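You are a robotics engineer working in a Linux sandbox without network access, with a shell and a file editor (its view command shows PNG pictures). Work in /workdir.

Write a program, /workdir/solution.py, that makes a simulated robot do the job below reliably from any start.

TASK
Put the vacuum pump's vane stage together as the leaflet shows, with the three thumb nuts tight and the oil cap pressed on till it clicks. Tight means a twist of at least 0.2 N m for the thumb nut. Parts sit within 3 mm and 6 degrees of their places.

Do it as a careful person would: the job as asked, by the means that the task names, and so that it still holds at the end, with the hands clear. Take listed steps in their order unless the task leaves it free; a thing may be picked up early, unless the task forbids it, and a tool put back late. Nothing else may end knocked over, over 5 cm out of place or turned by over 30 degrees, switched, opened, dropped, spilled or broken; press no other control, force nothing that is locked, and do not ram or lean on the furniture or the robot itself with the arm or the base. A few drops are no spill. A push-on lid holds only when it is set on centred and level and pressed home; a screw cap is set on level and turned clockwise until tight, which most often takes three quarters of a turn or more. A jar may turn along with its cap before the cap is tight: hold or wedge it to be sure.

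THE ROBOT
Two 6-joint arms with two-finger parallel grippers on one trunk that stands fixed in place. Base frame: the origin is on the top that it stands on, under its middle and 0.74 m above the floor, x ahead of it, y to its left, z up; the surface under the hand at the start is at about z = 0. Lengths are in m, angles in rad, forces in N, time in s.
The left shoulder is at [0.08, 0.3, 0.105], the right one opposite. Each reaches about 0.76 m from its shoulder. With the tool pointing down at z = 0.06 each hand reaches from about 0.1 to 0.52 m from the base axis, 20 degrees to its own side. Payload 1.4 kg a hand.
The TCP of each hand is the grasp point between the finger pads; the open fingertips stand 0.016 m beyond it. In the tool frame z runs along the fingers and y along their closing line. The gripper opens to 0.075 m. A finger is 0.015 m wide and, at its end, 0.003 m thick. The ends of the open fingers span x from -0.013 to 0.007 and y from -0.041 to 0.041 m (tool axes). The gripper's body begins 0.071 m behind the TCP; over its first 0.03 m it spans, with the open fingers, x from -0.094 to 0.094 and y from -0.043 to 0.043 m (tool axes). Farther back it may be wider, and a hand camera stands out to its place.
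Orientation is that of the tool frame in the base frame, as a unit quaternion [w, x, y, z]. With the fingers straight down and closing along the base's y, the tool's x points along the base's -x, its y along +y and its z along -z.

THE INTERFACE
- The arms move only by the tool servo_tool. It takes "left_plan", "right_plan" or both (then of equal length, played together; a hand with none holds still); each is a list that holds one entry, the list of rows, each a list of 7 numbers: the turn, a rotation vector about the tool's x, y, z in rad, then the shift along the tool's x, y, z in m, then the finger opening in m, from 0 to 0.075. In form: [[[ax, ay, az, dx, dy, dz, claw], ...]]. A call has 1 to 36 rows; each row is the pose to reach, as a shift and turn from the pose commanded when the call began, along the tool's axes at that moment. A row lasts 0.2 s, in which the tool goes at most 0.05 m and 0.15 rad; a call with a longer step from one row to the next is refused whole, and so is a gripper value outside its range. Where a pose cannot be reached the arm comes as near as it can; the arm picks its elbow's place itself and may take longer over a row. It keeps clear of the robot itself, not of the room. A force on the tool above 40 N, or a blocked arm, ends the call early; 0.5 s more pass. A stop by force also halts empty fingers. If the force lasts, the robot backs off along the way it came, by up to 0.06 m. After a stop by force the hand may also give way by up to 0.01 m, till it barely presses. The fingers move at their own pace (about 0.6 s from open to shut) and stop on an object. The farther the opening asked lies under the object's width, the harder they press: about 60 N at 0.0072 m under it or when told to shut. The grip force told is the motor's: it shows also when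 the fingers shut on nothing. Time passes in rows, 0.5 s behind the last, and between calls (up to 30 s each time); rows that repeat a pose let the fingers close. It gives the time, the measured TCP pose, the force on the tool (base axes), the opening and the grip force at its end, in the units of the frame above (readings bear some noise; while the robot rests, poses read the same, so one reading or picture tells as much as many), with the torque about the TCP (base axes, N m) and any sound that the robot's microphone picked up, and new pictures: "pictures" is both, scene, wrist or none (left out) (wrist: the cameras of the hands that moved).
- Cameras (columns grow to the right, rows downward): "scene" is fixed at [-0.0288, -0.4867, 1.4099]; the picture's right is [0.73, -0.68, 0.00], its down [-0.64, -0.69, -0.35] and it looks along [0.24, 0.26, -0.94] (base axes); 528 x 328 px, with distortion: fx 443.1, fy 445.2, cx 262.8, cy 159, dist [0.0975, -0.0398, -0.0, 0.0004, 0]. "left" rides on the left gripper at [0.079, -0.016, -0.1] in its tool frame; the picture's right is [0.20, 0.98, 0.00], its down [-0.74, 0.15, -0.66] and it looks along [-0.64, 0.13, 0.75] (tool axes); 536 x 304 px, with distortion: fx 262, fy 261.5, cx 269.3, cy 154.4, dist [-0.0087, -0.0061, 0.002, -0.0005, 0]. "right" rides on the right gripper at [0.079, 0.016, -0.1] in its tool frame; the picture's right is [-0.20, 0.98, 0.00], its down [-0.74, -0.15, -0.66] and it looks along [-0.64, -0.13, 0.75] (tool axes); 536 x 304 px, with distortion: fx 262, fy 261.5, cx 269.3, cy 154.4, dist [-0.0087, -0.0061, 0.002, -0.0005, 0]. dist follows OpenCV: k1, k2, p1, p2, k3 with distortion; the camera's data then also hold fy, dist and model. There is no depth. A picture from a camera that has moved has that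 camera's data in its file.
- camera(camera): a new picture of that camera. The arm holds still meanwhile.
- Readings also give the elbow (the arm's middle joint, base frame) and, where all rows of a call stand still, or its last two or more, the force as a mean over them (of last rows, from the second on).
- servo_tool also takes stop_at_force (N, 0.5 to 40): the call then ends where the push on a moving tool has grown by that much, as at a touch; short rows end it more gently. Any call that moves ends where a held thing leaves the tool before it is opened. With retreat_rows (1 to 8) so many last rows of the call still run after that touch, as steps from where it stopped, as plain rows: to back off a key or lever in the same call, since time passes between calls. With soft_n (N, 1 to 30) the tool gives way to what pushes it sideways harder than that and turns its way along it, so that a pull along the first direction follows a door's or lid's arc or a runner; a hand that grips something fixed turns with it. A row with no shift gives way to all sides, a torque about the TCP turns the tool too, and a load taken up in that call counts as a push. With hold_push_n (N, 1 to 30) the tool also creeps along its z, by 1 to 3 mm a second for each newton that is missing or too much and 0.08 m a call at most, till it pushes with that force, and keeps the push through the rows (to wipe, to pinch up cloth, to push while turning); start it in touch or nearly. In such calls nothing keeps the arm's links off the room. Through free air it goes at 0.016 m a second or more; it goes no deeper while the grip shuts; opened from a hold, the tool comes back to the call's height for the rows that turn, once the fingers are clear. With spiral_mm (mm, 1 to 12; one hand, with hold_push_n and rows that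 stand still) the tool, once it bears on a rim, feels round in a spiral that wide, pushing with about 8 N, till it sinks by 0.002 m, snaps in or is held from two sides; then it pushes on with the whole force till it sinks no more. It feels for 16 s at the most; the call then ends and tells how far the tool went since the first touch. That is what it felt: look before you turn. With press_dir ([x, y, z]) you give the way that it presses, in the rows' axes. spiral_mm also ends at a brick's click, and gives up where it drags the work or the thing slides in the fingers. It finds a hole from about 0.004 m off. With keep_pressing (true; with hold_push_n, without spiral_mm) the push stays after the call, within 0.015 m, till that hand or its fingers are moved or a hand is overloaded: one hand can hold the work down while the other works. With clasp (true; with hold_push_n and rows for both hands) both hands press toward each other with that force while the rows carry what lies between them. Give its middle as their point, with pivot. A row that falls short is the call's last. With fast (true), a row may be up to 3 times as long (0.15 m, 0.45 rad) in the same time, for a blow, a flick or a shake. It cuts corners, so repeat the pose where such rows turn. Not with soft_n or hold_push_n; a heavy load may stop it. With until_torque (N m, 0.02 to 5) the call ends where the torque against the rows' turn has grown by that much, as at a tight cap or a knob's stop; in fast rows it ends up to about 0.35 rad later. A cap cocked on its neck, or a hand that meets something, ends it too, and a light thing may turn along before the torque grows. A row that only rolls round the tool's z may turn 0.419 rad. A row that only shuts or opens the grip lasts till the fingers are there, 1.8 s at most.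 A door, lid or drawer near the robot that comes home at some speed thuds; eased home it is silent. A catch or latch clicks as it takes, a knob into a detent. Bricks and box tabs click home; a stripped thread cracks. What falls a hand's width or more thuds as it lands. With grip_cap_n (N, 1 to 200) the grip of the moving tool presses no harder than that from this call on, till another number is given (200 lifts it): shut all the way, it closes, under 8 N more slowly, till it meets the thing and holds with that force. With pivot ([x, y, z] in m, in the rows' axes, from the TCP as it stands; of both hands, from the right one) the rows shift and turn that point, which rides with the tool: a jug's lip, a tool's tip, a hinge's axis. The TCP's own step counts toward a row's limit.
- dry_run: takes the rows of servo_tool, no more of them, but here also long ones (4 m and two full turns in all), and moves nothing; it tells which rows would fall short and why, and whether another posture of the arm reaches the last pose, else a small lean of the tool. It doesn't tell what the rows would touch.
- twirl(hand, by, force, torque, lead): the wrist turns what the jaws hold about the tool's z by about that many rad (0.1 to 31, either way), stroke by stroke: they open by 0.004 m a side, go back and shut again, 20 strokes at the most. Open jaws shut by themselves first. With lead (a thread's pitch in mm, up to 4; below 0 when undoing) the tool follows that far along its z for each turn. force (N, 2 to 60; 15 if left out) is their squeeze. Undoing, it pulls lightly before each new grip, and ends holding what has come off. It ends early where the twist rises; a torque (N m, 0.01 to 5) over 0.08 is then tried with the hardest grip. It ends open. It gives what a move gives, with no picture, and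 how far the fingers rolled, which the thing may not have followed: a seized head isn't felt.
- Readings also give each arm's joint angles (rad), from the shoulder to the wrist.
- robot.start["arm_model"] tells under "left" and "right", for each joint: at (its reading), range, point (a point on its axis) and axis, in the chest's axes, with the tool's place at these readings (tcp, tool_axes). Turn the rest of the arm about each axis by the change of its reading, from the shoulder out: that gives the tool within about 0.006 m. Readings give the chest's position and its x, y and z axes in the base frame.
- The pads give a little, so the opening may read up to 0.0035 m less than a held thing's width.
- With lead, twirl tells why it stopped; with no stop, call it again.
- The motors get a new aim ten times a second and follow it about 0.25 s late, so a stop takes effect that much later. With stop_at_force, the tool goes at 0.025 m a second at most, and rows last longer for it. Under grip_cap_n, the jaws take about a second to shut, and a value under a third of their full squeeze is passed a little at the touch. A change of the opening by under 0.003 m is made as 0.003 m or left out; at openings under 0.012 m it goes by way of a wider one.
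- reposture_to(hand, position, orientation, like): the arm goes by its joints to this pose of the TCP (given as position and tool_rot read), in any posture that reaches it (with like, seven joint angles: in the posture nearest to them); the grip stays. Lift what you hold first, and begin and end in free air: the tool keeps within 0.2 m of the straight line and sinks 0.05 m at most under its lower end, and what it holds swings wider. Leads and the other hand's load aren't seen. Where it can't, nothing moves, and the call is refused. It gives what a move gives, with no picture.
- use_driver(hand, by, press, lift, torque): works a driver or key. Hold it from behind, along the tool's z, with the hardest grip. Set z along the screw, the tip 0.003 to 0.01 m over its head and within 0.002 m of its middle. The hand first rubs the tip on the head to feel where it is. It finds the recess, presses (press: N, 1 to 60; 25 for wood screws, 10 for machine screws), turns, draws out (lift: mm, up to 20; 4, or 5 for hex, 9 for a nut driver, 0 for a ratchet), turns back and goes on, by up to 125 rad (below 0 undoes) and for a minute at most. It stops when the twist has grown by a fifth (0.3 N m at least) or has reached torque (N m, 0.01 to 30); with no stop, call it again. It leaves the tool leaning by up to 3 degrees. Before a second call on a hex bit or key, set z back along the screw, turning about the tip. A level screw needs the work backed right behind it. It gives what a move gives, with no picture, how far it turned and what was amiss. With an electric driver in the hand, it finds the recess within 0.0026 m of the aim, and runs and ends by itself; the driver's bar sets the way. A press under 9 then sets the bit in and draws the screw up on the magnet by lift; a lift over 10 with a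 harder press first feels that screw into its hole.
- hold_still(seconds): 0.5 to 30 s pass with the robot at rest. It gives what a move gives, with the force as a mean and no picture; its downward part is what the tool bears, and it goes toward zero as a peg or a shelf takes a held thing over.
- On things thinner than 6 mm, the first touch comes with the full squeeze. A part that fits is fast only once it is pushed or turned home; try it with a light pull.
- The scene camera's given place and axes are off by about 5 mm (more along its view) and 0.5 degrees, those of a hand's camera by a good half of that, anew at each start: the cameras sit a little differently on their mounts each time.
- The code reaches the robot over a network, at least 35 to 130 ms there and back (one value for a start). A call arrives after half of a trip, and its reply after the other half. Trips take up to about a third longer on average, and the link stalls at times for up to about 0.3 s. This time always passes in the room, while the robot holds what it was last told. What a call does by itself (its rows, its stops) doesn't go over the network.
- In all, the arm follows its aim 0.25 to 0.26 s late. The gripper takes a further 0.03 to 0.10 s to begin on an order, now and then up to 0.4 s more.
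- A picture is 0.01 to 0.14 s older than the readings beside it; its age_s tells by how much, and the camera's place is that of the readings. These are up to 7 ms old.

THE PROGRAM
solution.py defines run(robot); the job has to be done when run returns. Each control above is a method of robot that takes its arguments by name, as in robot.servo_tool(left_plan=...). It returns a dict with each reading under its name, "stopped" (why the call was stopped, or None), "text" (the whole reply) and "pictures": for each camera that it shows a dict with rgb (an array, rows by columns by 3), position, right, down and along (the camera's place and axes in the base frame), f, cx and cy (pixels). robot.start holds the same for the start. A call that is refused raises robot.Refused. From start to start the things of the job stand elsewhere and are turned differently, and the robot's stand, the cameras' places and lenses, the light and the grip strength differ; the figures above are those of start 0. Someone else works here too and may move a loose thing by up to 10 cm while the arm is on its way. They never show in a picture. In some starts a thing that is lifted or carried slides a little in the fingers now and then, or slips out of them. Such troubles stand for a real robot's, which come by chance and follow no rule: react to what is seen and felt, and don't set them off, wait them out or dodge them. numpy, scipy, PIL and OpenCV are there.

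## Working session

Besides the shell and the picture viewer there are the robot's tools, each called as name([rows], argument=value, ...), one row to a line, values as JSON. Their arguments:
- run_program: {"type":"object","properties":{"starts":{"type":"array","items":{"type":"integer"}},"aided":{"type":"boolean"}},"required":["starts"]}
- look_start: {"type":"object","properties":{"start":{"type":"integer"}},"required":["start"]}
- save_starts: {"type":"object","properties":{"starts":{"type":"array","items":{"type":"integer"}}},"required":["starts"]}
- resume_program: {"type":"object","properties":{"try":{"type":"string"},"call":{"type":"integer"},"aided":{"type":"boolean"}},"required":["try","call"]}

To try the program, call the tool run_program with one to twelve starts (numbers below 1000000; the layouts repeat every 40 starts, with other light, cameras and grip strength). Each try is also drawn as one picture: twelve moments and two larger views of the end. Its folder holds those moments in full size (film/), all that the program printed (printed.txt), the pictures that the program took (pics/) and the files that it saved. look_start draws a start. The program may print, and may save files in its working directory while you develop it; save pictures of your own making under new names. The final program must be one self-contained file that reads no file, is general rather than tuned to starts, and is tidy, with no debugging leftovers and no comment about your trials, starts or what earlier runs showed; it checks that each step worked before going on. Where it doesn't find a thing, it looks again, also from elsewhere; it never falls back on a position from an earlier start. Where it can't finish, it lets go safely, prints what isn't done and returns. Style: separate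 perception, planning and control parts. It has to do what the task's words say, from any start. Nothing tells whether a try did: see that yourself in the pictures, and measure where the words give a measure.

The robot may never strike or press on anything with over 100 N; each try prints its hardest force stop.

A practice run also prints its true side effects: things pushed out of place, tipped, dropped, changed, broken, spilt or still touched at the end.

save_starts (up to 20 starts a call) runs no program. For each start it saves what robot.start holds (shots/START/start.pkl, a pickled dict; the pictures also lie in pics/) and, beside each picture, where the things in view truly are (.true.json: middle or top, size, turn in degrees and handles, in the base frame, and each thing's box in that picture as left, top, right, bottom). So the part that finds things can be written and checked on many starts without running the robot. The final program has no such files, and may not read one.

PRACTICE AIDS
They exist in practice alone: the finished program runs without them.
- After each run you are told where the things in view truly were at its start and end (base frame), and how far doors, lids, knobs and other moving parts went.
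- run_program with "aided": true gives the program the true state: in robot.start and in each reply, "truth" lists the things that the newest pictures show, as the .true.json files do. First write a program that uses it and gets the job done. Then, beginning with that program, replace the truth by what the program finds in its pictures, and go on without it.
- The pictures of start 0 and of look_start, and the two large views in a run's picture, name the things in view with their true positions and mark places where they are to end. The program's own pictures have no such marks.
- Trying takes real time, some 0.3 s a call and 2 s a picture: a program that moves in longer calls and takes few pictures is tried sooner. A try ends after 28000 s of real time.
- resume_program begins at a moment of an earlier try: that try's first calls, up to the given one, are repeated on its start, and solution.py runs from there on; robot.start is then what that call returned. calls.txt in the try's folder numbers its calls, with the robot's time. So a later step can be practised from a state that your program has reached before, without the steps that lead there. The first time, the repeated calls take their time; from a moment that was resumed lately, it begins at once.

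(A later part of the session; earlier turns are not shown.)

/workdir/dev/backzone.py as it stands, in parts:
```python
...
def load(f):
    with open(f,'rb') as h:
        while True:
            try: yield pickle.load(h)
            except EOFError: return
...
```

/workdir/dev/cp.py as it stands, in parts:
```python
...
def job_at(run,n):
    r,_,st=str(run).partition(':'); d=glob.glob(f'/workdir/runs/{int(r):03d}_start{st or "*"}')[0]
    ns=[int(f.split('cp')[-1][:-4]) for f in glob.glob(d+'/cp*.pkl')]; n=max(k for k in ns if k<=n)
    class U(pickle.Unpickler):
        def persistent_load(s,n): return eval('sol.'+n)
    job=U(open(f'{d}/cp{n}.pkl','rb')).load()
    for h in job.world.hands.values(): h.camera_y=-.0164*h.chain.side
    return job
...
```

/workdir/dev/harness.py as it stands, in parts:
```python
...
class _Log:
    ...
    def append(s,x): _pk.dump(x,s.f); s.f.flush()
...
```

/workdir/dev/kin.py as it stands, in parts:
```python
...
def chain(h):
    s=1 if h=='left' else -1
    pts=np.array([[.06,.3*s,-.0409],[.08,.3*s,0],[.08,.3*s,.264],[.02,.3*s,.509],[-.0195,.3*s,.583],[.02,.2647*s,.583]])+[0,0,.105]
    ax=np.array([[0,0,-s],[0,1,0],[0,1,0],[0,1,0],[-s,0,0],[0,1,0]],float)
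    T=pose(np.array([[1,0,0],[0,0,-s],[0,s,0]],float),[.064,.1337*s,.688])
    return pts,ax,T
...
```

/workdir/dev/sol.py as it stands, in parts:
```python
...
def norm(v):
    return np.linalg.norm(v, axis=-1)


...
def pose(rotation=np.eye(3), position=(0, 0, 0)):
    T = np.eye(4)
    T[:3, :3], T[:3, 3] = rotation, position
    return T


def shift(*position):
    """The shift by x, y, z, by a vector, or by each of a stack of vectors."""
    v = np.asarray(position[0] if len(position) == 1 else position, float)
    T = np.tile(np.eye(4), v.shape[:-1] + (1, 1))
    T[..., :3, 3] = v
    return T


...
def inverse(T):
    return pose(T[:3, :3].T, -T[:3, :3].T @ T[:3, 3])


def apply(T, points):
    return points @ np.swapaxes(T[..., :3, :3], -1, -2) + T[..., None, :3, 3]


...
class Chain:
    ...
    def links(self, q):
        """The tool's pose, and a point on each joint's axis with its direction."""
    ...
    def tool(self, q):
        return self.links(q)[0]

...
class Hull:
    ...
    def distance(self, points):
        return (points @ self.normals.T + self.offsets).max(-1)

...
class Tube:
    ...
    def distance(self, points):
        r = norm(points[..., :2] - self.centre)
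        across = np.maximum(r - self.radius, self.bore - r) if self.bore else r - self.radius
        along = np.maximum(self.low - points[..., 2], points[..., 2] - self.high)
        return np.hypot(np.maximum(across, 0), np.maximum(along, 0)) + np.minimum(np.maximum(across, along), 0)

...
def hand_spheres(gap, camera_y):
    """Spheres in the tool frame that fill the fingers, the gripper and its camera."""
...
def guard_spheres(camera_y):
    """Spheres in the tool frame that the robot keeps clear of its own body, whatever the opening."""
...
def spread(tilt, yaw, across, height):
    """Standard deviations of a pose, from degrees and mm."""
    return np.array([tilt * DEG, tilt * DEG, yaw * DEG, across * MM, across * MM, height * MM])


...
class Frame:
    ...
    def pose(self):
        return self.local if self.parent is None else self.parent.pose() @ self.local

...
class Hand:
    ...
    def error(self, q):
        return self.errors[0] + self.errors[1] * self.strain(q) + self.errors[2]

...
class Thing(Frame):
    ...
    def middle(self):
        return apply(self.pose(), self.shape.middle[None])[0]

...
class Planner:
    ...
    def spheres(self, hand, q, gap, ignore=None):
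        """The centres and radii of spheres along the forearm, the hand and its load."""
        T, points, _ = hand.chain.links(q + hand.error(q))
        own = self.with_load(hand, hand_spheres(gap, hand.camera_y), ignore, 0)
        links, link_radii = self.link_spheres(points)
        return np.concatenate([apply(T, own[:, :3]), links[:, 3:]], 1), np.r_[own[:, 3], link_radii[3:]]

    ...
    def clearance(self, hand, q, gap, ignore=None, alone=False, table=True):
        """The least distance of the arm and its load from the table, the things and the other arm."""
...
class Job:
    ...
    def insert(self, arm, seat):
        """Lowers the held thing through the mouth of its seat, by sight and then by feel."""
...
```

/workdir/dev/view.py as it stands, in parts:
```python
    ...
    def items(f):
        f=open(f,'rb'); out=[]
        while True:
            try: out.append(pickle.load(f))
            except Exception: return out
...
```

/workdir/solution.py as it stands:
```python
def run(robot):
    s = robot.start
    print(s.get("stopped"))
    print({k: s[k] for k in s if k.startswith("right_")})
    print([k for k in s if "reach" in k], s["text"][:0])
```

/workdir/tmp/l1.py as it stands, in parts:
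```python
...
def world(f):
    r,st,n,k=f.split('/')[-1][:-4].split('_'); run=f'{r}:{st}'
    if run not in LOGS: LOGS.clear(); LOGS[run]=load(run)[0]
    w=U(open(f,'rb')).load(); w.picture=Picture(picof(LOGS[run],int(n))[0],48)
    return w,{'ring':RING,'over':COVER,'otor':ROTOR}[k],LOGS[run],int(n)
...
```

resume_program(try="064_start754", call=420, aided=true)

```text
start 754: the program ran to its end; ended at 1033 s after 0 calls; force stops 1, the hardest at 42 N; side effects: vp nut2 is still touched; picture: runs/071_start754/film.png
truly, at the start (base frame, m): slotted rotor middle [0.103, -0.163, 0.014], turned -80.0 degrees; stator ring middle [0.341, -0.096, 0.014], turned 63.0 degrees; vane middle [0.23, -0.483, 0.018], turned 0.0 degrees; vane middle [0.23, -0.521, 0.018], turned 0.0 degrees; vane middle [0.23, -0.559, 0.018], turned 0.0 degrees; vane middle [0.23, -0.597, 0.018], turned 0.0 degrees; end cover middle [0.343, -0.498, 0.016], turned 132.0 degrees; thumb nut middle [0.064, -0.478, 0.011], turned -69.0 degrees; thumb nut middle [0.147, -0.28, 0.011], turned 28.0 degrees; oil cap middle [0.433, -0.252, 0.008], turned 34.0 degrees; leaflet middle [0.583, -0.426, 0.133], turned -84.0 degrees; oil can middle [0.66, 0.2, 0.093], turned -75.0 degrees
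truly, at the end (base frame, m): stator ring middle [0.309, -0.3, 0.066], turned -90.0 degrees; thumb nut middle [0.277, -0.259, 0.099], turned 102.0 degrees; thumb nut middle [0.147, -0.262, 0.038], turned 31.0 degrees; oil cap middle [0.433, -0.252, 0.008], turned 34.0 degrees
stopped in row 8 (right hand): the force on the tool passed its limit at 42 N (the readings are from after the stop); the commanded pose is now the measured one
{'right_position': [0.1462, -0.2607, 0.0547], 'right_tool_rot': [-0.11, 0.115, 0.987, 0.014], 'right_ft_force': [-0.6, 0.8, -0.4], 'right_ft_torque': [0.0, 0.07, -0.02], 'right_finger_gap': 0.0241, 'right_grip_force': 54.9, 'right_joint angles': [0.126, -0.309, 0.0, 2.429, 1.229, 1.492, 0.351], 'right_elbow': [-0.0001, -0.3079, 0.3569]}
[]
```

```bash
cd /workdir && sed -n '/^def stand_shape/,/^STAND = /p' tmp/solution_064.py; sed -n '1385,1502p' tmp/solution_064.py; grep -n -A22 "^def hand_spheres\|def links\|def link_spheres" tmp/solution_064.py | head -70
```

```text
def stand_shape():
    """The mast between the arms, and their feet."""
    s = Shape()
    s.cylinder(0, 0, 20, 0, 700)
    s.cylinder(0, 0, 36, 0, 60)
    for y in (-300, 300):
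        s.cylinder(60, y, 28, 0, 130)
        s.solids.append(Hull([np.array([60 + r * np.cos(a), y + r * np.sin(a) + 71 * np.sign(np.sin(a)), z]) * MM
                              for a in np.arange(1, 16, 2) * np.pi / 8 for r, z in ((25, 0), (25, 48), (12, 64))]))
    return s.finish()


STAND = stand_shape()
        return thing


# ======================================================================================
# Planning: free space, routes, and the choice of arm and grip
# ======================================================================================

PARKED = np.array([-0.8, -0.25, 1.55, 1.4, np.pi / 2, 0])
TUCKED = np.array([-0.45, 1.2, 1.4, np.pi / 2, 0])  # all joints but the first, so that the arm swings past the mast
HAND_BULK = np.array([[0, 0, -0.03], [-0.04, 0, -0.09], [0.04, 0, -0.09]])
EASY_LOW = np.maximum(JOINT_LOW, [-2.3, -0.5, 0.55, -2, 0.5, -3])
NATURAL_DOWN = unit(np.array([0.176, 0, 1]))  # in the tool frame, as the hand works best leaning a little
APPROACH = 0.03  # the height from which the fingers come down on a thing
LETTING_GO = np.array([0, 0.005])  # how much wider than a thing the fingers are, before and after
LEAFLET_BERTH = 0.012  # it is only ever seen from afar
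BACK_OF_BENCH = Hull([(x, y, z) for x, top in ((0.49, 0.14), (0.58, 0.19), (2, 0.19))  # bins and cans may stand there
                      for y in (-2, 2) for z in (-1, top)])


class Seat:
    """A place for a thing, in the frame of the thing that takes it. Heights count from that place: the
    thing meets the first rim at mouth, and the fingers let go at release. push is in N."""

    def __init__(self, kind, parent, local, mouth=0.0, release=0.0, push=0.0):
        self.kind, self.parent, self.local, self.push = kind, parent, local, push
        self.mouth, self.release, self.entry = mouth * MM, release * MM, (mouth + 16) * MM
        self.thing, self.done = None, False

    def pose(self, height=0.0):
        return shift(0, 0, height) @ (np.eye(4) if self.parent is None else self.parent.pose()) @ self.local

    def expect(self, height, doubt_mm):
        """Puts the estimate of its thing in line with it, at about a height."""
        self.thing.put(self.parent, self.local @ shift(0, 0, height), spread(1, 1, 0.6, doubt_mm))

    def offset(self, thing):
        """The turn and shift from the seat to the thing along the base's axes, less the turn that a round
        thing doesn't show."""
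        T = inverse(self.pose()) @ thing.pose()
        return np.kron(np.eye(2), self.pose()[:3, :3]) @ untwist(T @ spin(Z, -yaw_of(T)) if thing.kind.round else T)


def ease(q):
    """Like joint_margin, but it also keeps the arm from folding onto itself or stretching straight."""
    return np.minimum(joint_margin(q), np.nan_to_num((q - EASY_LOW).min(-1), nan=-1.0))


def is_parked(hand):
    return abs(hand.q - PARKED).max() < 0.1


def between(waypoints, step=0.03):
    """Joint vectors along straight lines through the waypoints, the first one included."""
    parts = [np.asarray(waypoints[:1])]
    for a, b in zip(waypoints, waypoints[1:]):
        parts.append(np.linspace(a, b, int(abs((b - a) * [1, 1, 1, 0.7, 0.6, 0.4]).max() / step) + 2)[1:])
    return np.concatenate(parts)


class Planner:
    def __init__(self, world, seed):
        self.world, self.random = world, np.random.default_rng(seed)

    @staticmethod
    def link_spheres(points):
        """Spheres along the upper arm, the forearm and the wrist."""
        centres = [points[..., a, :] + t * (points[..., a + 1, :] - points[..., a, :])
                   for a, ts in ((1, (0.25, 0.5, 0.75, 1)), (2, (0.25, 0.5, 0.75, 1)), (3, (1,))) for t in ts]
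        return np.stack(centres, -2), np.full(len(centres), 0.045)

    @staticmethod
    def with_load(hand, spheres, ignore, pad):
        """Some spheres of a hand, and more on the skin of what it holds."""
        if hand.held is None or hand.held is ignore:
            return spheres
        skin = apply(hand.held.local, hand.held.shape.skin)
        return np.r_[spheres, np.c_[skin, np.full(len(skin), pad)]]

    def elbow_room(self, hand, q, ignore=None):
        """The least distance of the hand from its own upper arm, and of both from the stand."""
        T, points, _ = hand.chain.links(q)
        guard = self.with_load(hand, guard_spheres(hand.camera_y), ignore, 0.015)
        centres, upper_arm = apply(T, guard[:, :3]), np.linspace(points[:, 1], points[:, 2], 14, axis=1)
        distance = np.minimum(norm(centres[:, :, None] - upper_arm[:, None]).min(2) - 0.03, STAND.distance(centres))
        links, radii = self.link_spheres(points)
        return np.minimum((distance - guard[:, 3]).min(1), (STAND.solids[0].distance(links) - radii).min(1))

    def spheres(self, hand, q, gap, ignore=None):
        """The centres and radii of spheres along the forearm, the hand and its load."""
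        T, points, _ = hand.chain.links(q + hand.error(q))
        own = self.with_load(hand, hand_spheres(gap, hand.camera_y), ignore, 0)
        links, link_radii = self.link_spheres(points)
        return np.concatenate([apply(T, own[:, :3]), links[:, 3:]], 1), np.r_[own[:, 3], link_radii[3:]]

    def room_at_back(self, hand, q, gap):
        """How far the arm stays out of the back of the bench."""
        centres, radii = self.spheres(hand, q, gap)
        return (BACK_OF_BENCH.distance(centres) - radii).min(1)

    def clearance(self, hand, q, gap, ignore=None, alone=False, table=True):
        """The least distance of the arm and its load from the table, the things and the other arm."""
        centres, radii = self.spheres(hand, q, gap, ignore)
        least = (centres[..., 2] - radii).min(1) if table else np.ones(len(q))
        for other in () if alone else set(self.world.hands.values()) - {hand}:
            T_other, points, _ = other.chain.links(other.q)
            bulk = np.r_[self.link_spheres(points)[0], apply(T_other, HAND_BULK)]
            least = np.minimum(least, (norm(centres[:, :, None] - bulk) - radii[:, None] - 0.075).min((1, 2)))
        for thing in self.world.things:
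            if thing is not hand.held and thing is not ignore:
                local = apply(inverse(thing.pose()), centres)
                near = norm(local - thing.shape.middle) - radii < thing.shape.radius + 0.03
                if near.any():
                    distance = np.ones(near.shape)
                    distance[near] = thing.shape.distance(local[near]) - LEAFLET_BERTH * (thing.kind is LEAFLET)
                    least = np.minimum(least, (distance - radii).min(1))
        return least

    def may_open(self, hand, opening):
119:    def links(self, q):
120-        """The tool's pose, and a point on each joint's axis with its direction."""
121-        T, points, axes = np.broadcast_to(np.eye(4), q.shape[:-1] + (4, 4)), [], []
122-        for j, (point, axis) in enumerate(zip(self.points, self.axes)):
123-            points.append(T[..., :3, :3] @ point + T[..., :3, 3])
124-            axes.append(T[..., :3, :3] @ axis)
125-            step = spin(axis, q[..., j])
126-            step[..., :3, 3] = point - step[..., :3, :3] @ point
127-            T = T @ step
128-        return T @ self.rest, np.stack(points, -2), np.stack(axes, -2)
129-
130-    def tool(self, q):
131-        return self.links(q)[0]
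132-
133-    def jacobian(self, q, point):
134-        """Rows: the turn of the tool and the shift of a point that rides with it."""
135-        _, points, axes = self.links(q)
136-        return np.r_[axes.T, np.cross(axes, point - points).T]
137-
138-    def lever(self, q, point):
139-        """The lever that a weight at a point of the tool has on each joint."""
140-        T, points, axes = self.links(q)
141-        return (np.cross(apply(T, np.array([point])) - points, -Z) * axes).sum(-1)
--
437:def hand_spheres(gap, camera_y):
438-    """Spheres in the tool frame that fill the fingers, the gripper and its camera."""
439-    spheres, y = [], gap / MM / 2
440-    for side in (-1, 1):
441-        for z in (13.5, 10, 6, 1, -5, -12, -20, -30, -42, -58):
442-            back, thick = (np.interp(-z, -FINGER[:, 0], FINGER[:, k]) for k in (1, 2))
443-            r = thick / 2
444-            spheres += rod((FINGER_FRONT - r, side * (y + r), z), (back + r, side * (y + r), z), r, max(2.4 * r, 7))
445-        spheres += rod((-46, side * (y + 12), -30), (-59, side * (y + 19), -45), 2, 15)
446-        spheres += [(-92, side * (y + 21), -57, 2)]
447-    if gap < 0.022:  # too narrow a slot to let a stud pass
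448-        spheres += rod((-18, 0, -2), (-58, 0, -46), 3, 8) + rod((-66, 0, -50), (-91, 0, -58), 3, 9)
449-    spheres += [(x, y, -86, 18) for x in (-78, -44, -10) for y in (-48, -16, 16, 48)]
450-    spheres += rod((28, 0, -102), (80, 1.2 * camera_y / MM, -112), 26, 30) + rod((-44, 0, -125), (-44, 0, -166), 40, 50)
451-    return np.array(spheres) * MM
452-
453-
454-def guard_spheres(camera_y):
455-    """Spheres in the tool frame that the robot keeps clear of its own body, whatever the opening."""
456-    spheres = rod((50, 0.8 * camera_y / MM, -103), (84, 1.15 * camera_y / MM, -115), 29, 20)
457-    spheres += rod((0, -57, -63), (0, 57, -63), 25, 25) + rod((-89, 0, -78), (-78, 0, -221), 24, 25)
458-    for side in (-1, 1):
459-        spheres += rod((-1, 37 * side, 3), (-87, 55 * side, -67), 24, 20)
--
1449:    def link_spheres(points):
1450-        """Spheres along the upper arm, the forearm and the wrist."""
1451-        centres = [points[..., a, :] + t * (points[..., a + 1, :] - points[..., a, :])
1452-                   for a, ts in ((1, (0.25, 0.5, 0.75, 1)), (2, (0.25, 0.5, 0.75, 1)), (3, (1,))) for t in ts]
1453-        return np.stack(centres, -2), np.full(len(centres), 0.045)
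1454-
1455-    @staticmethod
1456-    def with_load(hand, spheres, ignore, pad):
1457-        """Some spheres of a hand, and more on the skin of what it holds."""
1458-        if hand.held is None or hand.held is ignore:
1459-            return spheres
1460-        skin = apply(hand.held.local, hand.held.shape.skin)
1461-        return np.r_[spheres, np.c_[skin, np.full(len(skin), pad)]]
1462-
1463-    def elbow_room(self, hand, q, ignore=None):
1464-        """The least distance of the hand from its own upper arm, and of both from the stand."""
1465-        T, points, _ = hand.chain.links(q)
1466-        guard = self.with_load(hand, guard_spheres(hand.camera_y), ignore, 0.015)
1467-        centres, upper_arm = apply(T, guard[:, :3]), np.linspace(points[:, 1], points[:, 2], 14, axis=1)
1468-        distance = np.minimum(norm(centres[:, :, None] - upper_arm[:, None]).min(2) - 0.03, STAND.distance(centres))
1469-        links, radii = self.link_spheres(points)
1470-        return np.minimum((distance - guard[:, 3]).min(1), (STAND.solids[0].distance(links) - radii).min(1))
```

View /workdir/runs/071_start754/film.png

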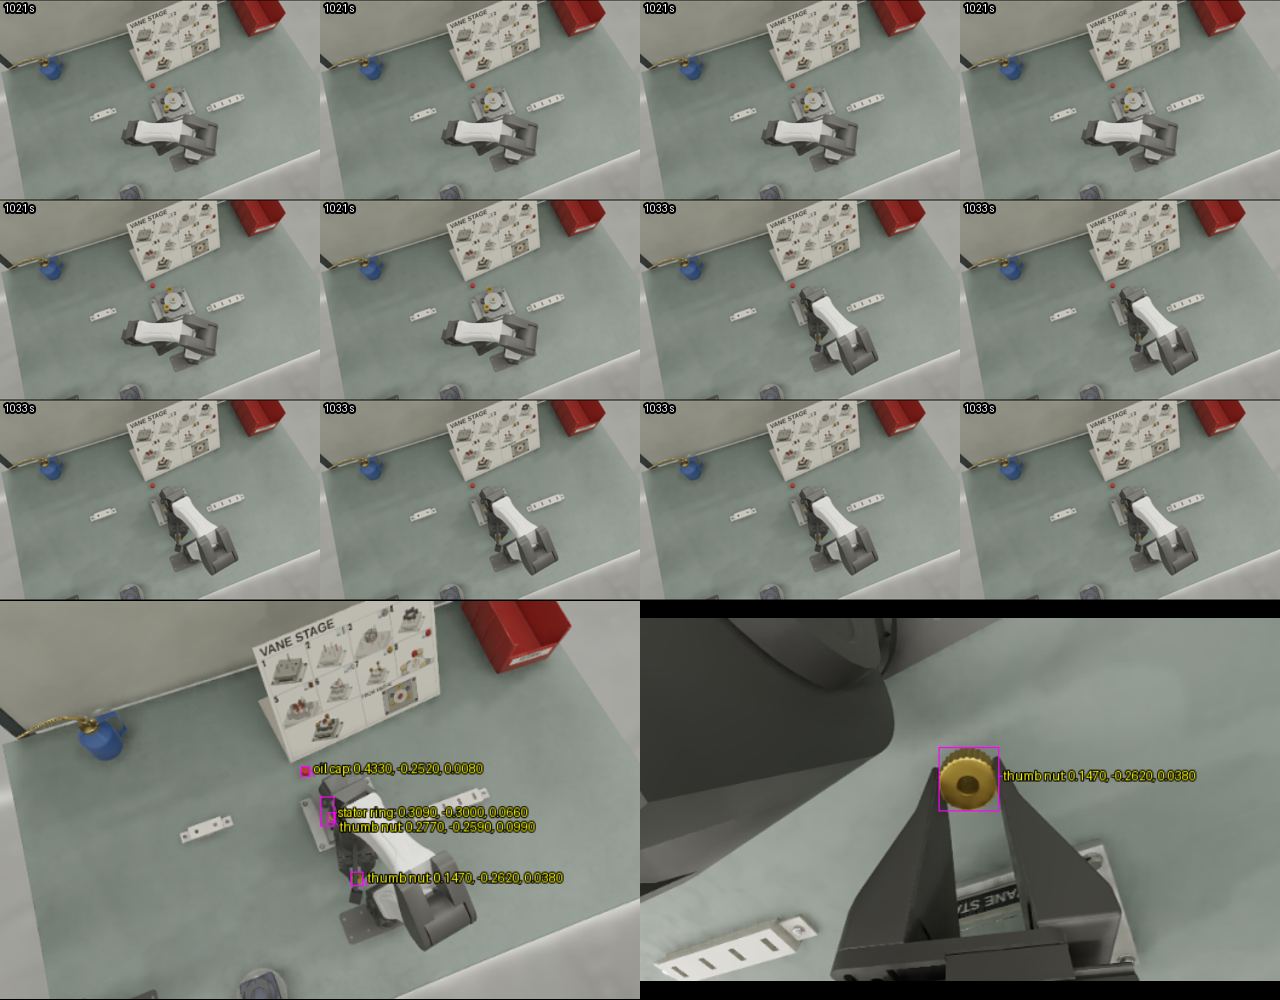

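```bash
cd /workdir && grep -n "^JOINT_LOW\|^JOINT_HIGH\|^def joint_margin" -A2 tmp/solution_064.py; sed -n '/^def read_joints/,/^$/p' tmp/solution_064.py; sed -n '/^class Hand/,/def error/p' tmp/solution_064.py; sed -n '/    def grips(self, things, seat)/,/    def best_turn/p' tmp/solution_064.py; sed -n '/^class Reach/,/^class Lookout/p' tmp/solution_064.py
```

```text
104:JOINT_LOW = np.array([-2.583, -1.536, 0.035, -1.536, 0.035, -2.059])
105:JOINT_HIGH = np.array([3.019, 2.059, 3.054, 1.536, 3.107, 2.059])
106-
107-
--
164:def joint_margin(q):
165-    """How far the joints are from the ends of their ranges; -1 for no solution."""
166-    return np.nan_to_num(np.minimum(q - JOINT_LOW, JOINT_HIGH - q).min(-1), nan=-1.0)
def read_joints(reply, hand):
    """The joint readings, sharpened by the tool's pose, which is told with more digits."""
    q = np.array(reply[hand.name + "_joint angles"])[[0, 1, 3, 4, 5, 6]]
    T, told = hand.chain.tool(q), read_pose(reply, hand.name)
    miss = np.r_[untwist(told @ inverse(T))[:3], told[:3, 3] - T[:3, 3]]
    J, weight = hand.chain.jacobian(q, T[:3, 3]), np.repeat([8e-4, 1e-4], 3) ** -2
    return q + np.linalg.solve(J.T @ (J * weight[:, None]) + np.eye(6) / 7e-4 ** 2, J.T @ (weight * miss))

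class Hand:
    """Where the tool truly is: each joint differs from its reading by an offset, by sag under
    weight and by some slack that changes as the arm moves."""

    OFFSET = np.array([0.012, 0.012, 0.012, 0.045, 0.035, 0.045])
    SLACK = np.full(6, 2.5e-3)

    def __init__(self, belief, name):
        side = 1 if name == "left" else -1
        self.belief, self.name, self.chain = belief, name, Chain(side)
        self.slot, self.errors = belief.add(self, 18), np.zeros((3, 6))
        belief.loosen(self.slot, np.r_[self.OFFSET, np.full(6, 0.04), self.SLACK])
        self.q, self.gap, self.held, self.held_gap, self.finger_looks = np.zeros(6), 0.075, None, 0.0, 0
        axes = Rotation.from_matrix(np.array([[0.203 * side, 0.9792, 0], [-0.7385, 0.1531 * side, -0.6567],
                                              [-0.643, 0.1333 * side, 0.7542]]).T).as_matrix()
        self.camera_y = -0.0164 * side
        self.camera = Frame(belief, self, pose(axes, [0.0787, self.camera_y, -0.1002]), spread(0.25, 0.25, 2.7, 2.7))

    def correct(self, step):
        self.errors += step.reshape(3, 6)

    def moved_to(self, q):
        keep = np.exp(-(abs(q - self.q) + 0.02 * np.tanh(norm(q - self.q) / 0.01)) / 0.25)
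        self.errors[2] *= keep
        self.belief.loosen(self.slot[12:], self.SLACK * np.sqrt(1 - keep ** 2), keep)
        self.q = q

    def levers(self, q):
        """On each joint: the lever of the gripper's own weight, and the moment of its load in kg m."""
        own = self.chain.lever(q, (-0.035, 0, -0.1))
        if self.held is None:
            return own, 0 * own
        return own, self.held.kind.weight * self.chain.lever(q, self.held.local[:3, 3] + 0.012 * self.held.local[:3, 2])

    def strain(self, q):
        own, load = self.levers(q)
        return own + load / 0.7

    def error(self, q):
    def grips(self, things, seat):
        """The ways to carry one of the things to a seat in one grip, best first: (thing, hand, grip index)."""
        options = []
        for hand in self.world.hands.values():
            picking = np.array([self.grip_costs(hand, thing) for thing in things])
            if np.isfinite(picking).any():
                cost = (picking + self.grip_costs(hand, things[0], seat).min(0)).reshape(len(things), -1)
                options += [(cost[i, k], things[i], hand, k) for i, k in np.argwhere(np.isfinite(cost))]
        return [option[1:] for option in sorted(options, key=lambda option: option[0])]

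    def free_places(self, thing, near):
        """Places on the table with room for a thing, in the order of their detour on its way to a point."""
        places = np.mgrid[0.2:0.48:0.03, -0.5:0.51:0.03, 0:1].reshape(3, -1).T
        room = np.minimum(STAND.distance(places + 0.003 * Z), self.world.distance(places + 0.003 * Z, but=thing))
        places = places[room > thing.shape.radius + 0.03]
        return places[np.argsort(norm(places - thing.middle()) + norm(places - near))]

    def spare_seat(self, thing, seat):
        """A free place on the table, standing or lying, that the thing can be brought to and from which it
        gets to its seat with the least fuss."""
        def holds(where):
            return np.concatenate([self.grip_costs(hand, thing, where).min(0) for hand in self.world.hands.values()])

        def seats(rests):
            return [Seat(kind, None, shift(place) @ spin(Z, self.random.uniform(0, 2 * np.pi)) @ rest)
                    for place in places for rest in rests]
        kind, held = thing.kind, isinstance(thing.parent, Hand)
        places = self.free_places(thing, (seat or thing).pose()[:3, 3])[:80:2]
        steady = seats(kind.rests[:2])
        spares = steady + seats(kind.topples)
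        there = np.array([holds(spare) for spare in spares])
        onward, transfer = (there + (holds(seat) if seat else 0)).min(1), (there[:, None] + there).min(2)
        onward[len(steady):] = 20
        for _ in range(2):
            onward = np.minimum(onward, (transfer + onward).min(1) + 3)
        total = onward + (0 if held else (there + holds(None)).min(1))
        if held:  # failing all else, it is let down as it hangs in the fingers
            x, y, z = thing.pose()[2, :3]
            as_it_hangs = kind.resting(np.arctan2(np.hypot(x, y), z), np.arctan2(x, y))
            for spare in [spares[k] for k in np.argsort(total)] + seats([as_it_hangs]):
                if self.best_turn(thing.parent, spare) is not None:
                    return spare
        elif np.isfinite(total.min()):
            return spares[total.argmin()]
        thing.barred, thing.misses = {}, 0
        raise Trouble("there is no way to grip it")

    def rough_grips(self, thing):
        """Tool poses, from the middle of a thing in a tight spot, at which the wide open fingers only just
        get round its top, best first: (hand, pose). One finger may be close to it and the other far off,
        and both may stop a little short of its middle."""
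        yaw, pitch, roll = self.random.uniform([0, -48, -8], [360, 65, 8], (6000, 3)).T * DEG
        side, short = self.random.integers(-1, 2, len(yaw)), self.random.choice([0, 0.003, 0.006], len(yaw))
        tools = spin(Z, yaw) @ spin(X, roll) @ spin(Y, -pitch) @ DOWN
        along, across = spin(Z, yaw)[:, :3, 0], spin(Z, yaw)[:, :3, 1]
        skin = apply(thing.pose(), thing.shape.skin) - thing.middle()
        half_width, short = abs(skin @ across.T).max(0), np.minimum(short, 0.55 * abs(skin @ along.T).max(0))
        beside = across * (side * (half_width + 0.004))[:, None] - along * (short * np.sign(pitch))[:, None]
        height = max(skin[:, 2].max() - 0.007, skin[:, 2].min() + 0.002)
        tools = shift(beside + height * Z) @ tools @ shift(-FINGER_TIP.mean(0) - np.outer(side, Y) * WIDE_OPEN / 2)
        hands = list(self.world.hands.values())
        cost = np.array([self.cost(hand, shift(thing.middle()) @ tools, (0, APPROACH), WIDE_OPEN, thing, 0.0)
                         for hand in hands])
        cost += 100 * (half_width + short) + self.random.uniform(0, 0.3, cost.shape)
        best = np.argsort(cost, axis=None)[:min(30, np.isfinite(cost).sum())]
        return [(hands[h], tools[k]) for h, k in zip(*np.unravel_index(best, cost.shape))]

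    def fingertips_on(self, hand, thing):
        """The pose in the thing at which the shut fingertips touch the highest place of its top."""
        crown = thing.kind.crowns[apply(thing.pose(), thing.kind.crowns)[:, 2].argmax()]
        cost = self.cost(hand, thing.pose() @ shift(crown + 0.002 * Z) @ FINGERTIPS, (0, APPROACH), 0.0, thing)
        if np.isinf(cost.min()):
            raise Trouble("the fingertips cannot get on top of it")
        return shift(crown) @ FINGERTIPS[(cost + abs(FINGERTIPS[:, 2, 0])).argmin()]

    def viewpoint(self, hand, point, distance, unlike=(), axis=Z):
        """A tool pose from which the camera sees a point well: from above, along an axis, and from
        another side than before. Where there is no room, it stays a little farther off."""
        yaw, pitch, farther = np.array(list(itertools.product(ALL_ROUND, PITCHES, (0, 0.025, 0.05)))).T
        tools = spin(Z, yaw * DEG) @ spin(Y, -pitch * DEG) @ DOWN
        rays = tools[:, :3, :3] @ hand.camera.local[:3, :3] @ unit(np.array([0, -0.28, 1]))
        tools[:, :3, 3] = point - tools[:, :3, :3] @ hand.camera.local[:3, 3] - (distance + farther[:, None]) * rays
        cost = self.cost(hand, tools, (0,), WIDE_OPEN, None, 0.035) + 80 * farther
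        cost += angle_between(rays, -Z) ** 2 + 1.2 * (1 - (rays @ axis) ** 2)
        cost += 0.1 * np.nan_to_num(abs(hand.joints_for(tools) - hand.q).max(1))
        for eye in unlike:
            cost += 3 * np.exp(-(angle_between(rays, point - eye) / 0.4) ** 2)
        return tools[cost.argmin()] if np.isfinite(cost.min()) else None

    def stroke(self, nut, seat):
        """A hand, and a long clockwise run of grips on a nut that it can sweep through, in the seat's frame."""
        options = []
        for grips, hand in itertools.product(NUT_SWEEPS, self.world.hands.values()):
            free = self.cost(hand, seat.pose() @ grips, (0, APPROACH), NUT_OPENING, nut, 0.003) < 2.5
            run = max(np.split(grips, np.flatnonzero(~free)), key=len)[1:]
            options.append((hand, run[max(0, len(run) - 36) // 2:][:36]))
        hand, run = max(options, key=lambda option: min(len(option[1]), 30) - is_parked(option[0]))
        if len(run) < 6:
            raise Trouble("the fingers have no room to turn it")
        return hand, run

    def best_turn(self, hand, seat):
class Reach:
    """One way for a hand to take a thing: how wide it opens, the height from which it comes down, which
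    is clear of all around, and the room that the fingers have on the way."""

    def __init__(self, planner, thing, hand, k):
        self.planner, self.thing, self.hand, self.k = planner, thing, hand, k
        plays = np.arange(0.002, 0.0081, 0.0015)
        gaps = np.minimum(thing.kind.widths[k] + 2 * (abs(thing.kind.asides[k]) + plays), WIDE_OPEN)
        self.opening = gaps[np.minimum([self.room_at([0], gap)[0] for gap in gaps], plays).argmax()]
        heights = np.arange(6) * APPROACH / 2
        rooms = self.room_at(heights, self.opening)
        best = 2 + np.minimum(rooms[2:], 0.012).argmax()
        self.height, self.room = heights[best], rooms[:best + 1].min()

    def pose(self, height=0.0):
        kind = self.thing.kind
        return shift(0, 0, height) @ self.thing.pose() @ kind.grips[self.k] @ shift(0, kind.asides[self.k], 0)

    def joints(self, heights):
        return self.hand.joints_for(shift(np.outer(heights, Z)) @ self.pose())

    def room_at(self, heights, gap):
        q = self.joints(heights)
        room = self.planner.clearance(self.hand, np.nan_to_num(q), gap, self.thing, alone=True, table=False)
        return np.where(ease(q) > 0, room, -1)


class Lookout:
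```

```bash
cd /workdir && cat dev/cp.py | head -40; python - <<'EOF'
import pickle
s=pickle.load(open('/workdir/shots/0/start.pkl','rb'))
for j in s['arm_model']['right']['joints'] if 'joints' in s['arm_model']['right'] else s['arm_model']['right'].items(): print(j)
EOF
```

```text
import sys,glob,pickle; sys.path.insert(0,'/workdir/dev')
from view import *
def job_at(run,n):
    r,_,st=str(run).partition(':'); d=glob.glob(f'/workdir/runs/{int(r):03d}_start{st or "*"}')[0]
    ns=[int(f.split('cp')[-1][:-4]) for f in glob.glob(d+'/cp*.pkl')]; n=max(k for k in ns if k<=n)
    class U(pickle.Unpickler):
        def persistent_load(s,n): return eval('sol.'+n)
    job=U(open(f'{d}/cp{n}.pkl','rb')).load()
    for h in job.world.hands.values(): h.camera_y=-.0164*h.chain.side
    return job
np.set_printoptions(precision=2,suppress=True,linewidth=200)
('at', [0.00803, 0.44698, 0.0, 1.2877, 1.41092, 1.55369, 0.01728])
('range', [[-2.58309, 3.01942], [-1.53589, 2.05949], [0.0, 0.0], [0.03491, 3.05433], [-1.53589, 1.53589], [0.03491, 3.10669], [-2.05949, 2.05949]])
('point', [[0.06, -0.3, -0.0409], [0.08, -0.2998, 0.0], [0.08, -0.2998, 0.0], [0.1941, -0.2989, 0.2381], [0.4456, -0.2968, 0.2573], [0.4848, -0.2966, 0.1832], [0.4452, -0.2963, 0.148]])
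('axis', [[0.0, 0.0, 1.0], [-0.0081, 1.0, 0.0], [0.0, 0.0, 0.0], [-0.0081, 1.0, 0.0], [-0.0081, 1.0, 0.0], [-1.0, -0.0081, 0.0039], [-0.0041, 0.0171, -0.9998]])
('slides', [False, False, False, False, False, False, False])
('tcp', [0.4006, -0.2936, 0.0172])
('tool_axes', [[-1.0, 0.0092, 0.0042], [0.0093, 0.9998, 0.017], [-0.0041, 0.0171, -0.9998]])
```

```bash
cd /workdir && cat > tmp/chk.py <<'EOF'
from cp import *
job=job_at('65:754',155); S=sol; hand=job.world.hands['right']; P=job.planner
def parts(q):
    q=np.array([q]); T,points,_=hand.chain.links(q)
    g=S.guard_spheres(hand.camera_y); c=S.apply(T,g[:,:3]); ua=np.linspace(points[:,1],points[:,2],14,axis=1)
    d1=S.norm(c[:,:,None]-ua[:,None]).min(2)-0.03-g[:,3]; d2=S.STAND.distance(c)-g[:,3]
    print('upper',round(d1.min()*1e3,1),g[d1.argmin()]*1e3,'stand',round(d2.min()*1e3,1),g[d2.argmin()]*1e3,c[0,d2.argmin()]*1e3,'err',np.degrees(hand.error(q[0])))
    qt=q+hand.error(q); T,points,_=hand.chain.links(qt); h=S.hand_spheres(0.024,hand.camera_y); c=S.apply(T,h[:,:3]); ua=np.linspace(points[:,1],points[:,2],14,axis=1)
    d1=S.norm(c[:,:,None]-ua[:,None]).min(2)-0.03-h[:,3]; d2=S.STAND.distance(c)-h[:,3]
    print('   true: upper',round(d1.min()*1e3,1),h[d1.argmin()]*1e3,'stand',round(d2.min()*1e3,1),h[d2.argmin()]*1e3,c[0,d2.argmin()]*1e3,'clear',P.clearance(hand,q,0.024,table=False)*1e3)
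for q in ([0.703,-0.227,2.416,1.248,1.742,-0.595],[1.004,0.073,2.424,1.234,1.885,-0.508],[0.131,-0.349,2.309,1.351,1.489,0.339],[0.126,-0.309,2.429,1.229,1.492,0.351]): parts(q)
EOF
cd dev && python ../tmp/chk.py 2>&1 | tail -12 || true; cd /workdir; PYTHONPATH=dev python tmp/chk.py 2>&1 | tail -9; for n in 467 469 471; do python -c "
import json;d=json.load(open('runs/064_start754/pics/${n}_right.json'));print(d['position'],d['along'],d['right'])"; done
```

```text
Traceback (most recent call last):
  File "/workdir/dev/../tmp/chk.py", line 1, in <module>
    from cp import *
ModuleNotFoundError: No module named 'cp'
  File "/workdir/tmp/chk.py", line 1, in <module>
    from cp import *
  File "/workdir/dev/cp.py", line 2, in <module>
    from view import *
  File "/workdir/dev/view.py", line 2, in <module>
    from sol import *
  File "/workdir/dev/sol.py", line 9, in <module>
    import cv2
ModuleNotFoundError: No module named 'cv2'
[0.0995, -0.2336, 0.2006] [0.4553, -0.2187, -0.8631] [0.4042, 0.9145, -0.0185]
[0.0989, -0.2329, 0.1412] [0.4424, -0.2317, -0.8664] [0.4241, 0.9052, -0.0256]
[0.0971, -0.2331, 0.1695] [0.4184, -0.236, -0.8771] [0.4186, 0.9071, -0.0444]
```

resume_program(try="064_start754", call=419, aided=true)

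```text
start 754: the program ran to its end; ended at 1031 s after 0 calls; force stops 0; side effects: vp nut2 is still touched; picture: runs/072_start754/film.png
truly, at the start (base frame, m): slotted rotor middle [0.103, -0.163, 0.014], turned -80.0 degrees; stator ring middle [0.341, -0.096, 0.014], turned 63.0 degrees; vane middle [0.23, -0.483, 0.018], turned 0.0 degrees; vane middle [0.23, -0.521, 0.018], turned 0.0 degrees; vane middle [0.23, -0.559, 0.018], turned 0.0 degrees; vane middle [0.23, -0.597, 0.018], turned 0.0 degrees; end cover middle [0.343, -0.498, 0.016], turned 132.0 degrees; thumb nut middle [0.064, -0.478, 0.011], turned -69.0 degrees; thumb nut middle [0.147, -0.28, 0.011], turned 28.0 degrees; oil cap middle [0.433, -0.252, 0.008], turned 34.0 degrees; leaflet middle [0.583, -0.426, 0.133], turned -84.0 degrees; oil can middle [0.66, 0.2, 0.093], turned -75.0 degrees
truly, at the end (base frame, m): stator ring middle [0.309, -0.3, 0.066], turned -90.0 degrees; end cover middle [0.31, -0.299, 0.096], turned -90.0 degrees; thumb nut middle [0.347, -0.3, 0.099], turned -51.0 degrees; thumb nut middle [0.151, -0.262, 0.011], turned 31.0 degrees; oil cap middle [0.433, -0.252, 0.008], turned 34.0 degrees
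None
{'right_position': [0.1505, -0.2601, 0.0274], 'right_tool_rot': [-0.096, 0.115, 0.989, 0.017], 'right_ft_force': [-0.3, 0.0, -0.5], 'right_mean force': [0.1, -0.35, 0.1], 'right_ft_torque': [-0.01, 0.03, -0.01], 'right_finger_gap': 0.0241, 'right_grip_force': 54.8, 'right_joint angles': [0.127, -0.276, 0.0, 2.512, 1.084, 1.492, 0.353], 'right_elbow': [0.0089, -0.3068, 0.359]}
[]
```

```bash
cd /workdir && sed -i '1i import sys; sys.path.insert(0,"/workdir/dev")' tmp/chk.py && sed -i 's/\[0.131,-0.349,2.309,1.351,1.489,0.339\],/[0.131,-0.349,2.309,1.351,1.489,0.339],[0.127,-0.276,2.512,1.084,1.492,0.353],/' tmp/chk.py && python tmp/chk.py 2>&1 | tail -11; cp runs/064_start754/pics/467_right.png tmp/p1.png; python - <<'EOF'
import cv2,numpy as np
d='/workdir/runs/064_start754/pics/'
cv2.imwrite('/workdir/tmp/a.png',np.hstack([cv2.convertScaleAbs(cv2.imread(d+f'{n}_right.png'),alpha=1.7) for n in (467,469,471)]))
EOF
```

```text
upper 1.3 [  3.  53. -34.  20.] stand 21.2 [  3.  53. -34.  20.] [ 116.03 -259.4    90.73] err [-0.44  0.1  -0.13 -0.1   1.06  0.86]
   true: upper 23.0 [  80.     19.68 -112.     26.  ] stand 52.1 [-10.  48. -86.  18.] [ 131.22 -232.78  134.95] clear [18.21]
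upper 4.9 [  0.  57. -63.  25.] stand 7.6 [-44.  46. -32.  24.] [ 114.74 -220.11   42.93] err [-0.44  0.11 -0.09 -0.2   1.06  0.86]
   true: upper 18.7 [  80.     19.68 -112.     26.  ] stand 41.1 [-44.  48. -86.  18.] [ 116.6  -187.26   84.62] clear [4.49]
upper 15.6 [ -1. -37.   3.  24.] stand 34.1 [ -1. -37.   3.  24.] [ 146.   -295.42   83.63] err [-0.44  0.1  -0.14 -0.05  1.1   0.86]
   true: upper 36.4 [  80.     19.68 -112.     26.  ] stand 60.0 [  4.17 -13.53  13.5    1.53] [ 145.63 -274.02   74.66] clear [24.97]
upper 17.0 [  84.     18.86 -115.     29.  ] stand 27.8 [  67.     15.99 -109.     29.  ] [ 110.49 -235.36  147.59] err [-0.44  0.1  -0.13 -0.05  1.1   0.86]
   true: upper 18.6 [  54.      9.84 -107.     26.  ] stand 31.2 [  54.      9.84 -107.     26.  ] [ 122.67 -244.25  142.21] clear [-6.86]
upper 12.8 [  3. -53. -34.  20.] stand 26.0 [ -1. -37.   3.  24.] [ 137.94 -296.75   51.61] err [-0.44  0.1  -0.14 -0.07  1.1   0.86]
   true: upper 25.1 [  54.      9.84 -107.     26.  ] stand 42.0 [  54.      9.84 -107.     26.  ] [ 121.6  -244.62  170.23] clear [14.57]
```

View /workdir/tmp/a.png

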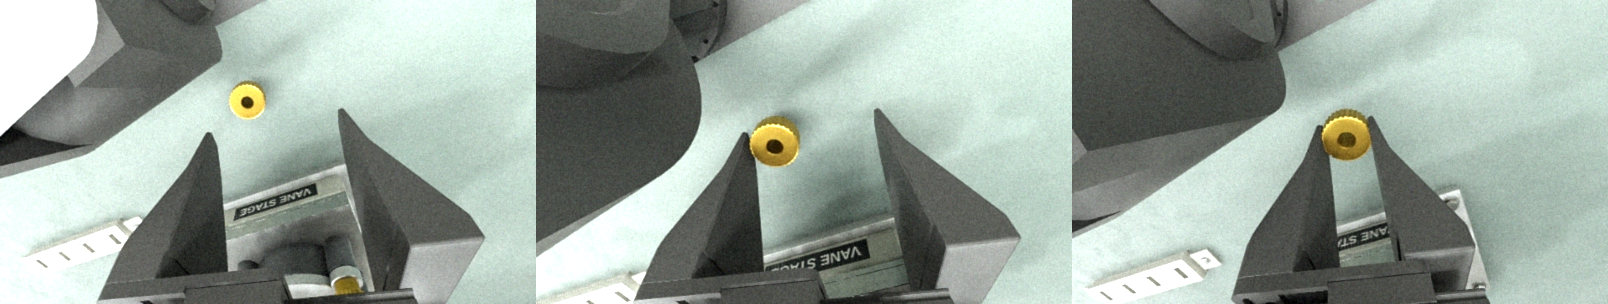

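```bash
cd /workdir && cat > tmp/chk2.py <<'EOF'
import sys; sys.path.insert(0,"/workdir/dev")
from cp import *
job=job_at('65:754',155); S=sol; W=job.world; hand=W.hands['right']; P=job.planner
pump,=W.all(S.PUMP); print(pump.pose()[:3,3])
def at(x,y,z): return S.shift(x*S.MM,y*S.MM,z*S.MM)
cover,=W.all(S.COVER); cover.put(pump,at(0,0,S.STAGE_MM),S.spread(1,1,1,1))
nuts=W.all(S.NUT); print([n.middle()*1e3 for n in nuts])
target=min(nuts,key=lambda n:S.norm(n.middle()[:2]-[.147,-.28]))
others=[n for n in nuts if n is not target]
for n,(x,y) in zip(others,S.STUDS): n.put(pump,at(x,y,S.STAGE_MM+S.COVER_MM),S.spread(1,1,1,1)); print(n.middle()*1e3)
def parts(q,gap):
    q=np.array([q]); c,r=P.spheres(hand,q,gap); h=S.hand_spheres(gap,hand.camera_y); out=[]
    for t in W.things:
        if t is target: continue
        d=t.shape.distance(S.apply(S.inverse(t.pose()),c[0]))-r
        if d.min()<0.02: out.append(f"{t.kind.name} {d.min()*1e3:.1f} {h[min(d.argmin(),len(h)-1)]*1e3} {c[0,d.argmin()]*1e3}")
    print(gap,hand.chain.tool(q+hand.error(q))[0,:3,3]*1e3,*out,sep='\n    ')
for q,g in (([0.131,-0.349,2.309,1.351,1.489,0.339],.068),([0.127,-0.276,2.512,1.084,1.492,0.353],.068),([0.127,-0.276,2.512,1.084,1.492,0.353],.024),([0.126,-0.309,2.429,1.229,1.492,0.351],.024)): parts(q,g)
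EOF
python tmp/chk2.py
```

```text
[ 0.3  -0.3   0.05]
[array([ 197.53, -342.07,   11.14]), array([ 148.06, -281.77,   11.63]), array([  60.66, -478.81,   11.  ])]
[ 348.22 -304.41   99.07]
[ 278.35 -262.63   99.3 ]
0.068
    [ 155.12 -262.38   87.21]
    thumb nut 16.4 [-82.15  45.85 -58.    11.85] [ 254.48 -239.11  129.65]
0.068
    [ 152.14 -263.06   27.15]
    stator ring 10.0 [-78.  16. -86.  18.] [ 245.93 -270.17   97.07]
    end cover 6.1 [-78.  16. -86.  18.] [ 245.93 -270.17   97.07]
    vane 12.3 [-78.  16. -86.  18.] [ 245.93 -270.17   97.07]
    thumb nut 2.5 [-78.  16. -86.  18.] [ 245.93 -270.17   97.07]
    pump base 4.8 [-82.15  45.85 -58.    11.85] [ 252.27 -241.23   68.53]
0.024
    [ 152.14 -263.06   27.15]
    stator ring 8.6 [-92.  33. -57.   2.] [ 258.24 -256.08   65.83]
    end cover 6.1 [-78.  16. -86.  18.] [ 245.93 -270.17   97.07]
    vane 12.3 [-78.  16. -86.  18.] [ 245.93 -270.17   97.07]
    thumb nut 2.5 [-78.  16. -86.  18.] [ 245.93 -270.17   97.07]
    pump base 4.9 [-82.15  23.85 -58.    11.85] [ 246.76 -262.53   68.72]
0.024
    [ 147.8  -263.75   54.44]
    stator ring 14.6 [-92.  33. -57.   2.] [ 254.95 -256.56   90.06]
    end cover 11.5 [-92.  33. -57.   2.] [ 254.95 -256.56   90.06]
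    thumb nut 6.8 [-78.  48. -86.  18.] [ 251.52 -239.59  121.08]
    pump base 18.2 [-92.  33. -57.   2.] [ 254.95 -256.56   90.06]
```

```bash
cd /workdir && cp tmp/solution_064.py solution.py && cat > dev/carry.py <<'EOF'
"""Heights at which loads are carried, from the call logs of dev runs."""
import pickle,numpy as np,glob,sys
from scipy.spatial.transform import Rotation as R
Z=[];peaks=[];slips=[]
for run in sys.argv[1:]:
  for d in sorted(glob.glob(f'/workdir/runs/{int(run):03d}_start*/calls.pkl')):
    f=open(d,'rb'); L=[]
    while True:
        try: L.append(pickle.load(f))
        except Exception: break
    prev=None
    for name,k,r in L:
        if name=='servo_tool' and prev is not None:
            for h in ('left','right'):
                if h+'_plan' in k and prev[h+'_grip_force']>15 and prev[h+'_finger_gap']>0.002:
                    rows=np.array(k[h+'_plan'][0])
                    if rows[:,6].max()>0: continue
                    p=np.array(prev[h+'_position']); w,a,b,c=prev[h+'_tool_rot']; P=p+rows[:,3:6]@R.from_quat([a,b,c,w]).as_matrix().T
                    if np.linalg.norm(P-p,axis=1).max()>0.08:
                        Z+=list(P[:,2]); peaks.append(P[:,2].max())
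                        if r.get('stopped') and 'left the tool' in r['stopped']: slips.append(round(r[h+'_position'][2],2))
        if 'left_position' in r: prev=r
Z=np.array(Z); print(len(peaks),'carries; peak quantiles',np.round(np.quantile(peaks,[.1,.25,.5,.75,.9,.97]),3))
print('row heights',np.round(np.quantile(Z,[.1,.25,.5,.75,.9,.97]),3),'share >0.2',(Z>.2).mean().round(3),'>0.3',(Z>.3).mean().round(3)); print('slips at',sorted(slips))
EOF
for r in 050 052 053 054 056 057 059 060 062; do n=$(ls -d runs/${r}_start*/calls.pkl 2>/dev/null | wc -l); echo "run $r ($n)"; [ $n -gt 3 ] && python dev/carry.py $r; done
```

```text
run 050 (6)
107 carries; peak quantiles [0.069 0.135 0.157 0.174 0.204 0.228]
row heights [0.062 0.09  0.13  0.152 0.17  0.192] share >0.2 0.023 >0.3 0.0
slips at []
run 052 (1)
run 053 (1)
run 054 (1)
run 056 (1)
run 057 (1)
run 059 (1)
run 060 (12)
231 carries; peak quantiles [0.095 0.131 0.157 0.186 0.233 0.303]
row heights [0.053 0.088 0.125 0.153 0.188 0.282] share >0.2 0.085 >0.3 0.019
slips at [0.1, 0.15, 0.17, 0.36]
run 062 (12)
194 carries; peak quantiles [0.078 0.132 0.155 0.178 0.207 0.251]
row heights [0.054 0.085 0.123 0.149 0.167 0.205] share >0.2 0.033 >0.3 0.005
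slips at [0.16]
```

```bash
cd /workdir && cmp solution.py tmp/solution_064.py && sed -n 1,22p solution.py && grep -n "^# [A-Z]" solution.py && grep -n -i -E "\b(try|tries|trial|earlier run|practice|aided|truth)\b" solution.py | grep -v "try:" ; grep -n "print(" solution.py
```

```text
"""Assembles the vane stage of a vacuum pump with two soft arms and their hand cameras.

The file has six parts: geometry and kinematics, the shapes of the things, perception,
planning, control, and the job itself. Lengths are in m unless a name says mm.
"""
import contextlib
import itertools

import cv2
import numpy as np
from scipy.spatial import ConvexHull
from scipy.spatial.distance import cdist
from scipy.spatial.transform import Rotation

MM = 1e-3
DEG = np.pi / 180
X, Y, Z = np.eye(3)


class Trouble(Exception):
    """A step did not work out."""

33:# Geometry and kinematics
170:# Shapes: the solids and the visible edges of the things (given in mm, kept in m)
410:# Levels of a finger from its tip backward: z, the x of its back edge, its thickness.
637:# Perception: one Kalman filter holds the errors of both arms and the poses of all things.
638:# It is fed by fitting the edges of the shapes to the pictures.
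1389:# Planning: free space, routes, and the choice of arm and grip
1765:# Control: moving one arm against the friction of its joints
1990:# The job
972:    tries = [outline.refine(T, prior, cov, (3, 2)) for T in outline.search(prior, cov)]
973:    best = max(tries, key=lambda t: t.support - t.surprise(prior, cov) / outline.length)
2273:        raise Trouble("no grip on it is left to try")
2051:                print(f"{name}: {trouble}")
2122:        print(f"Not done: {undone}." if undone else "The vane stage is together, the nuts are tight and the cap is on.")
2489:            print(reason)
```

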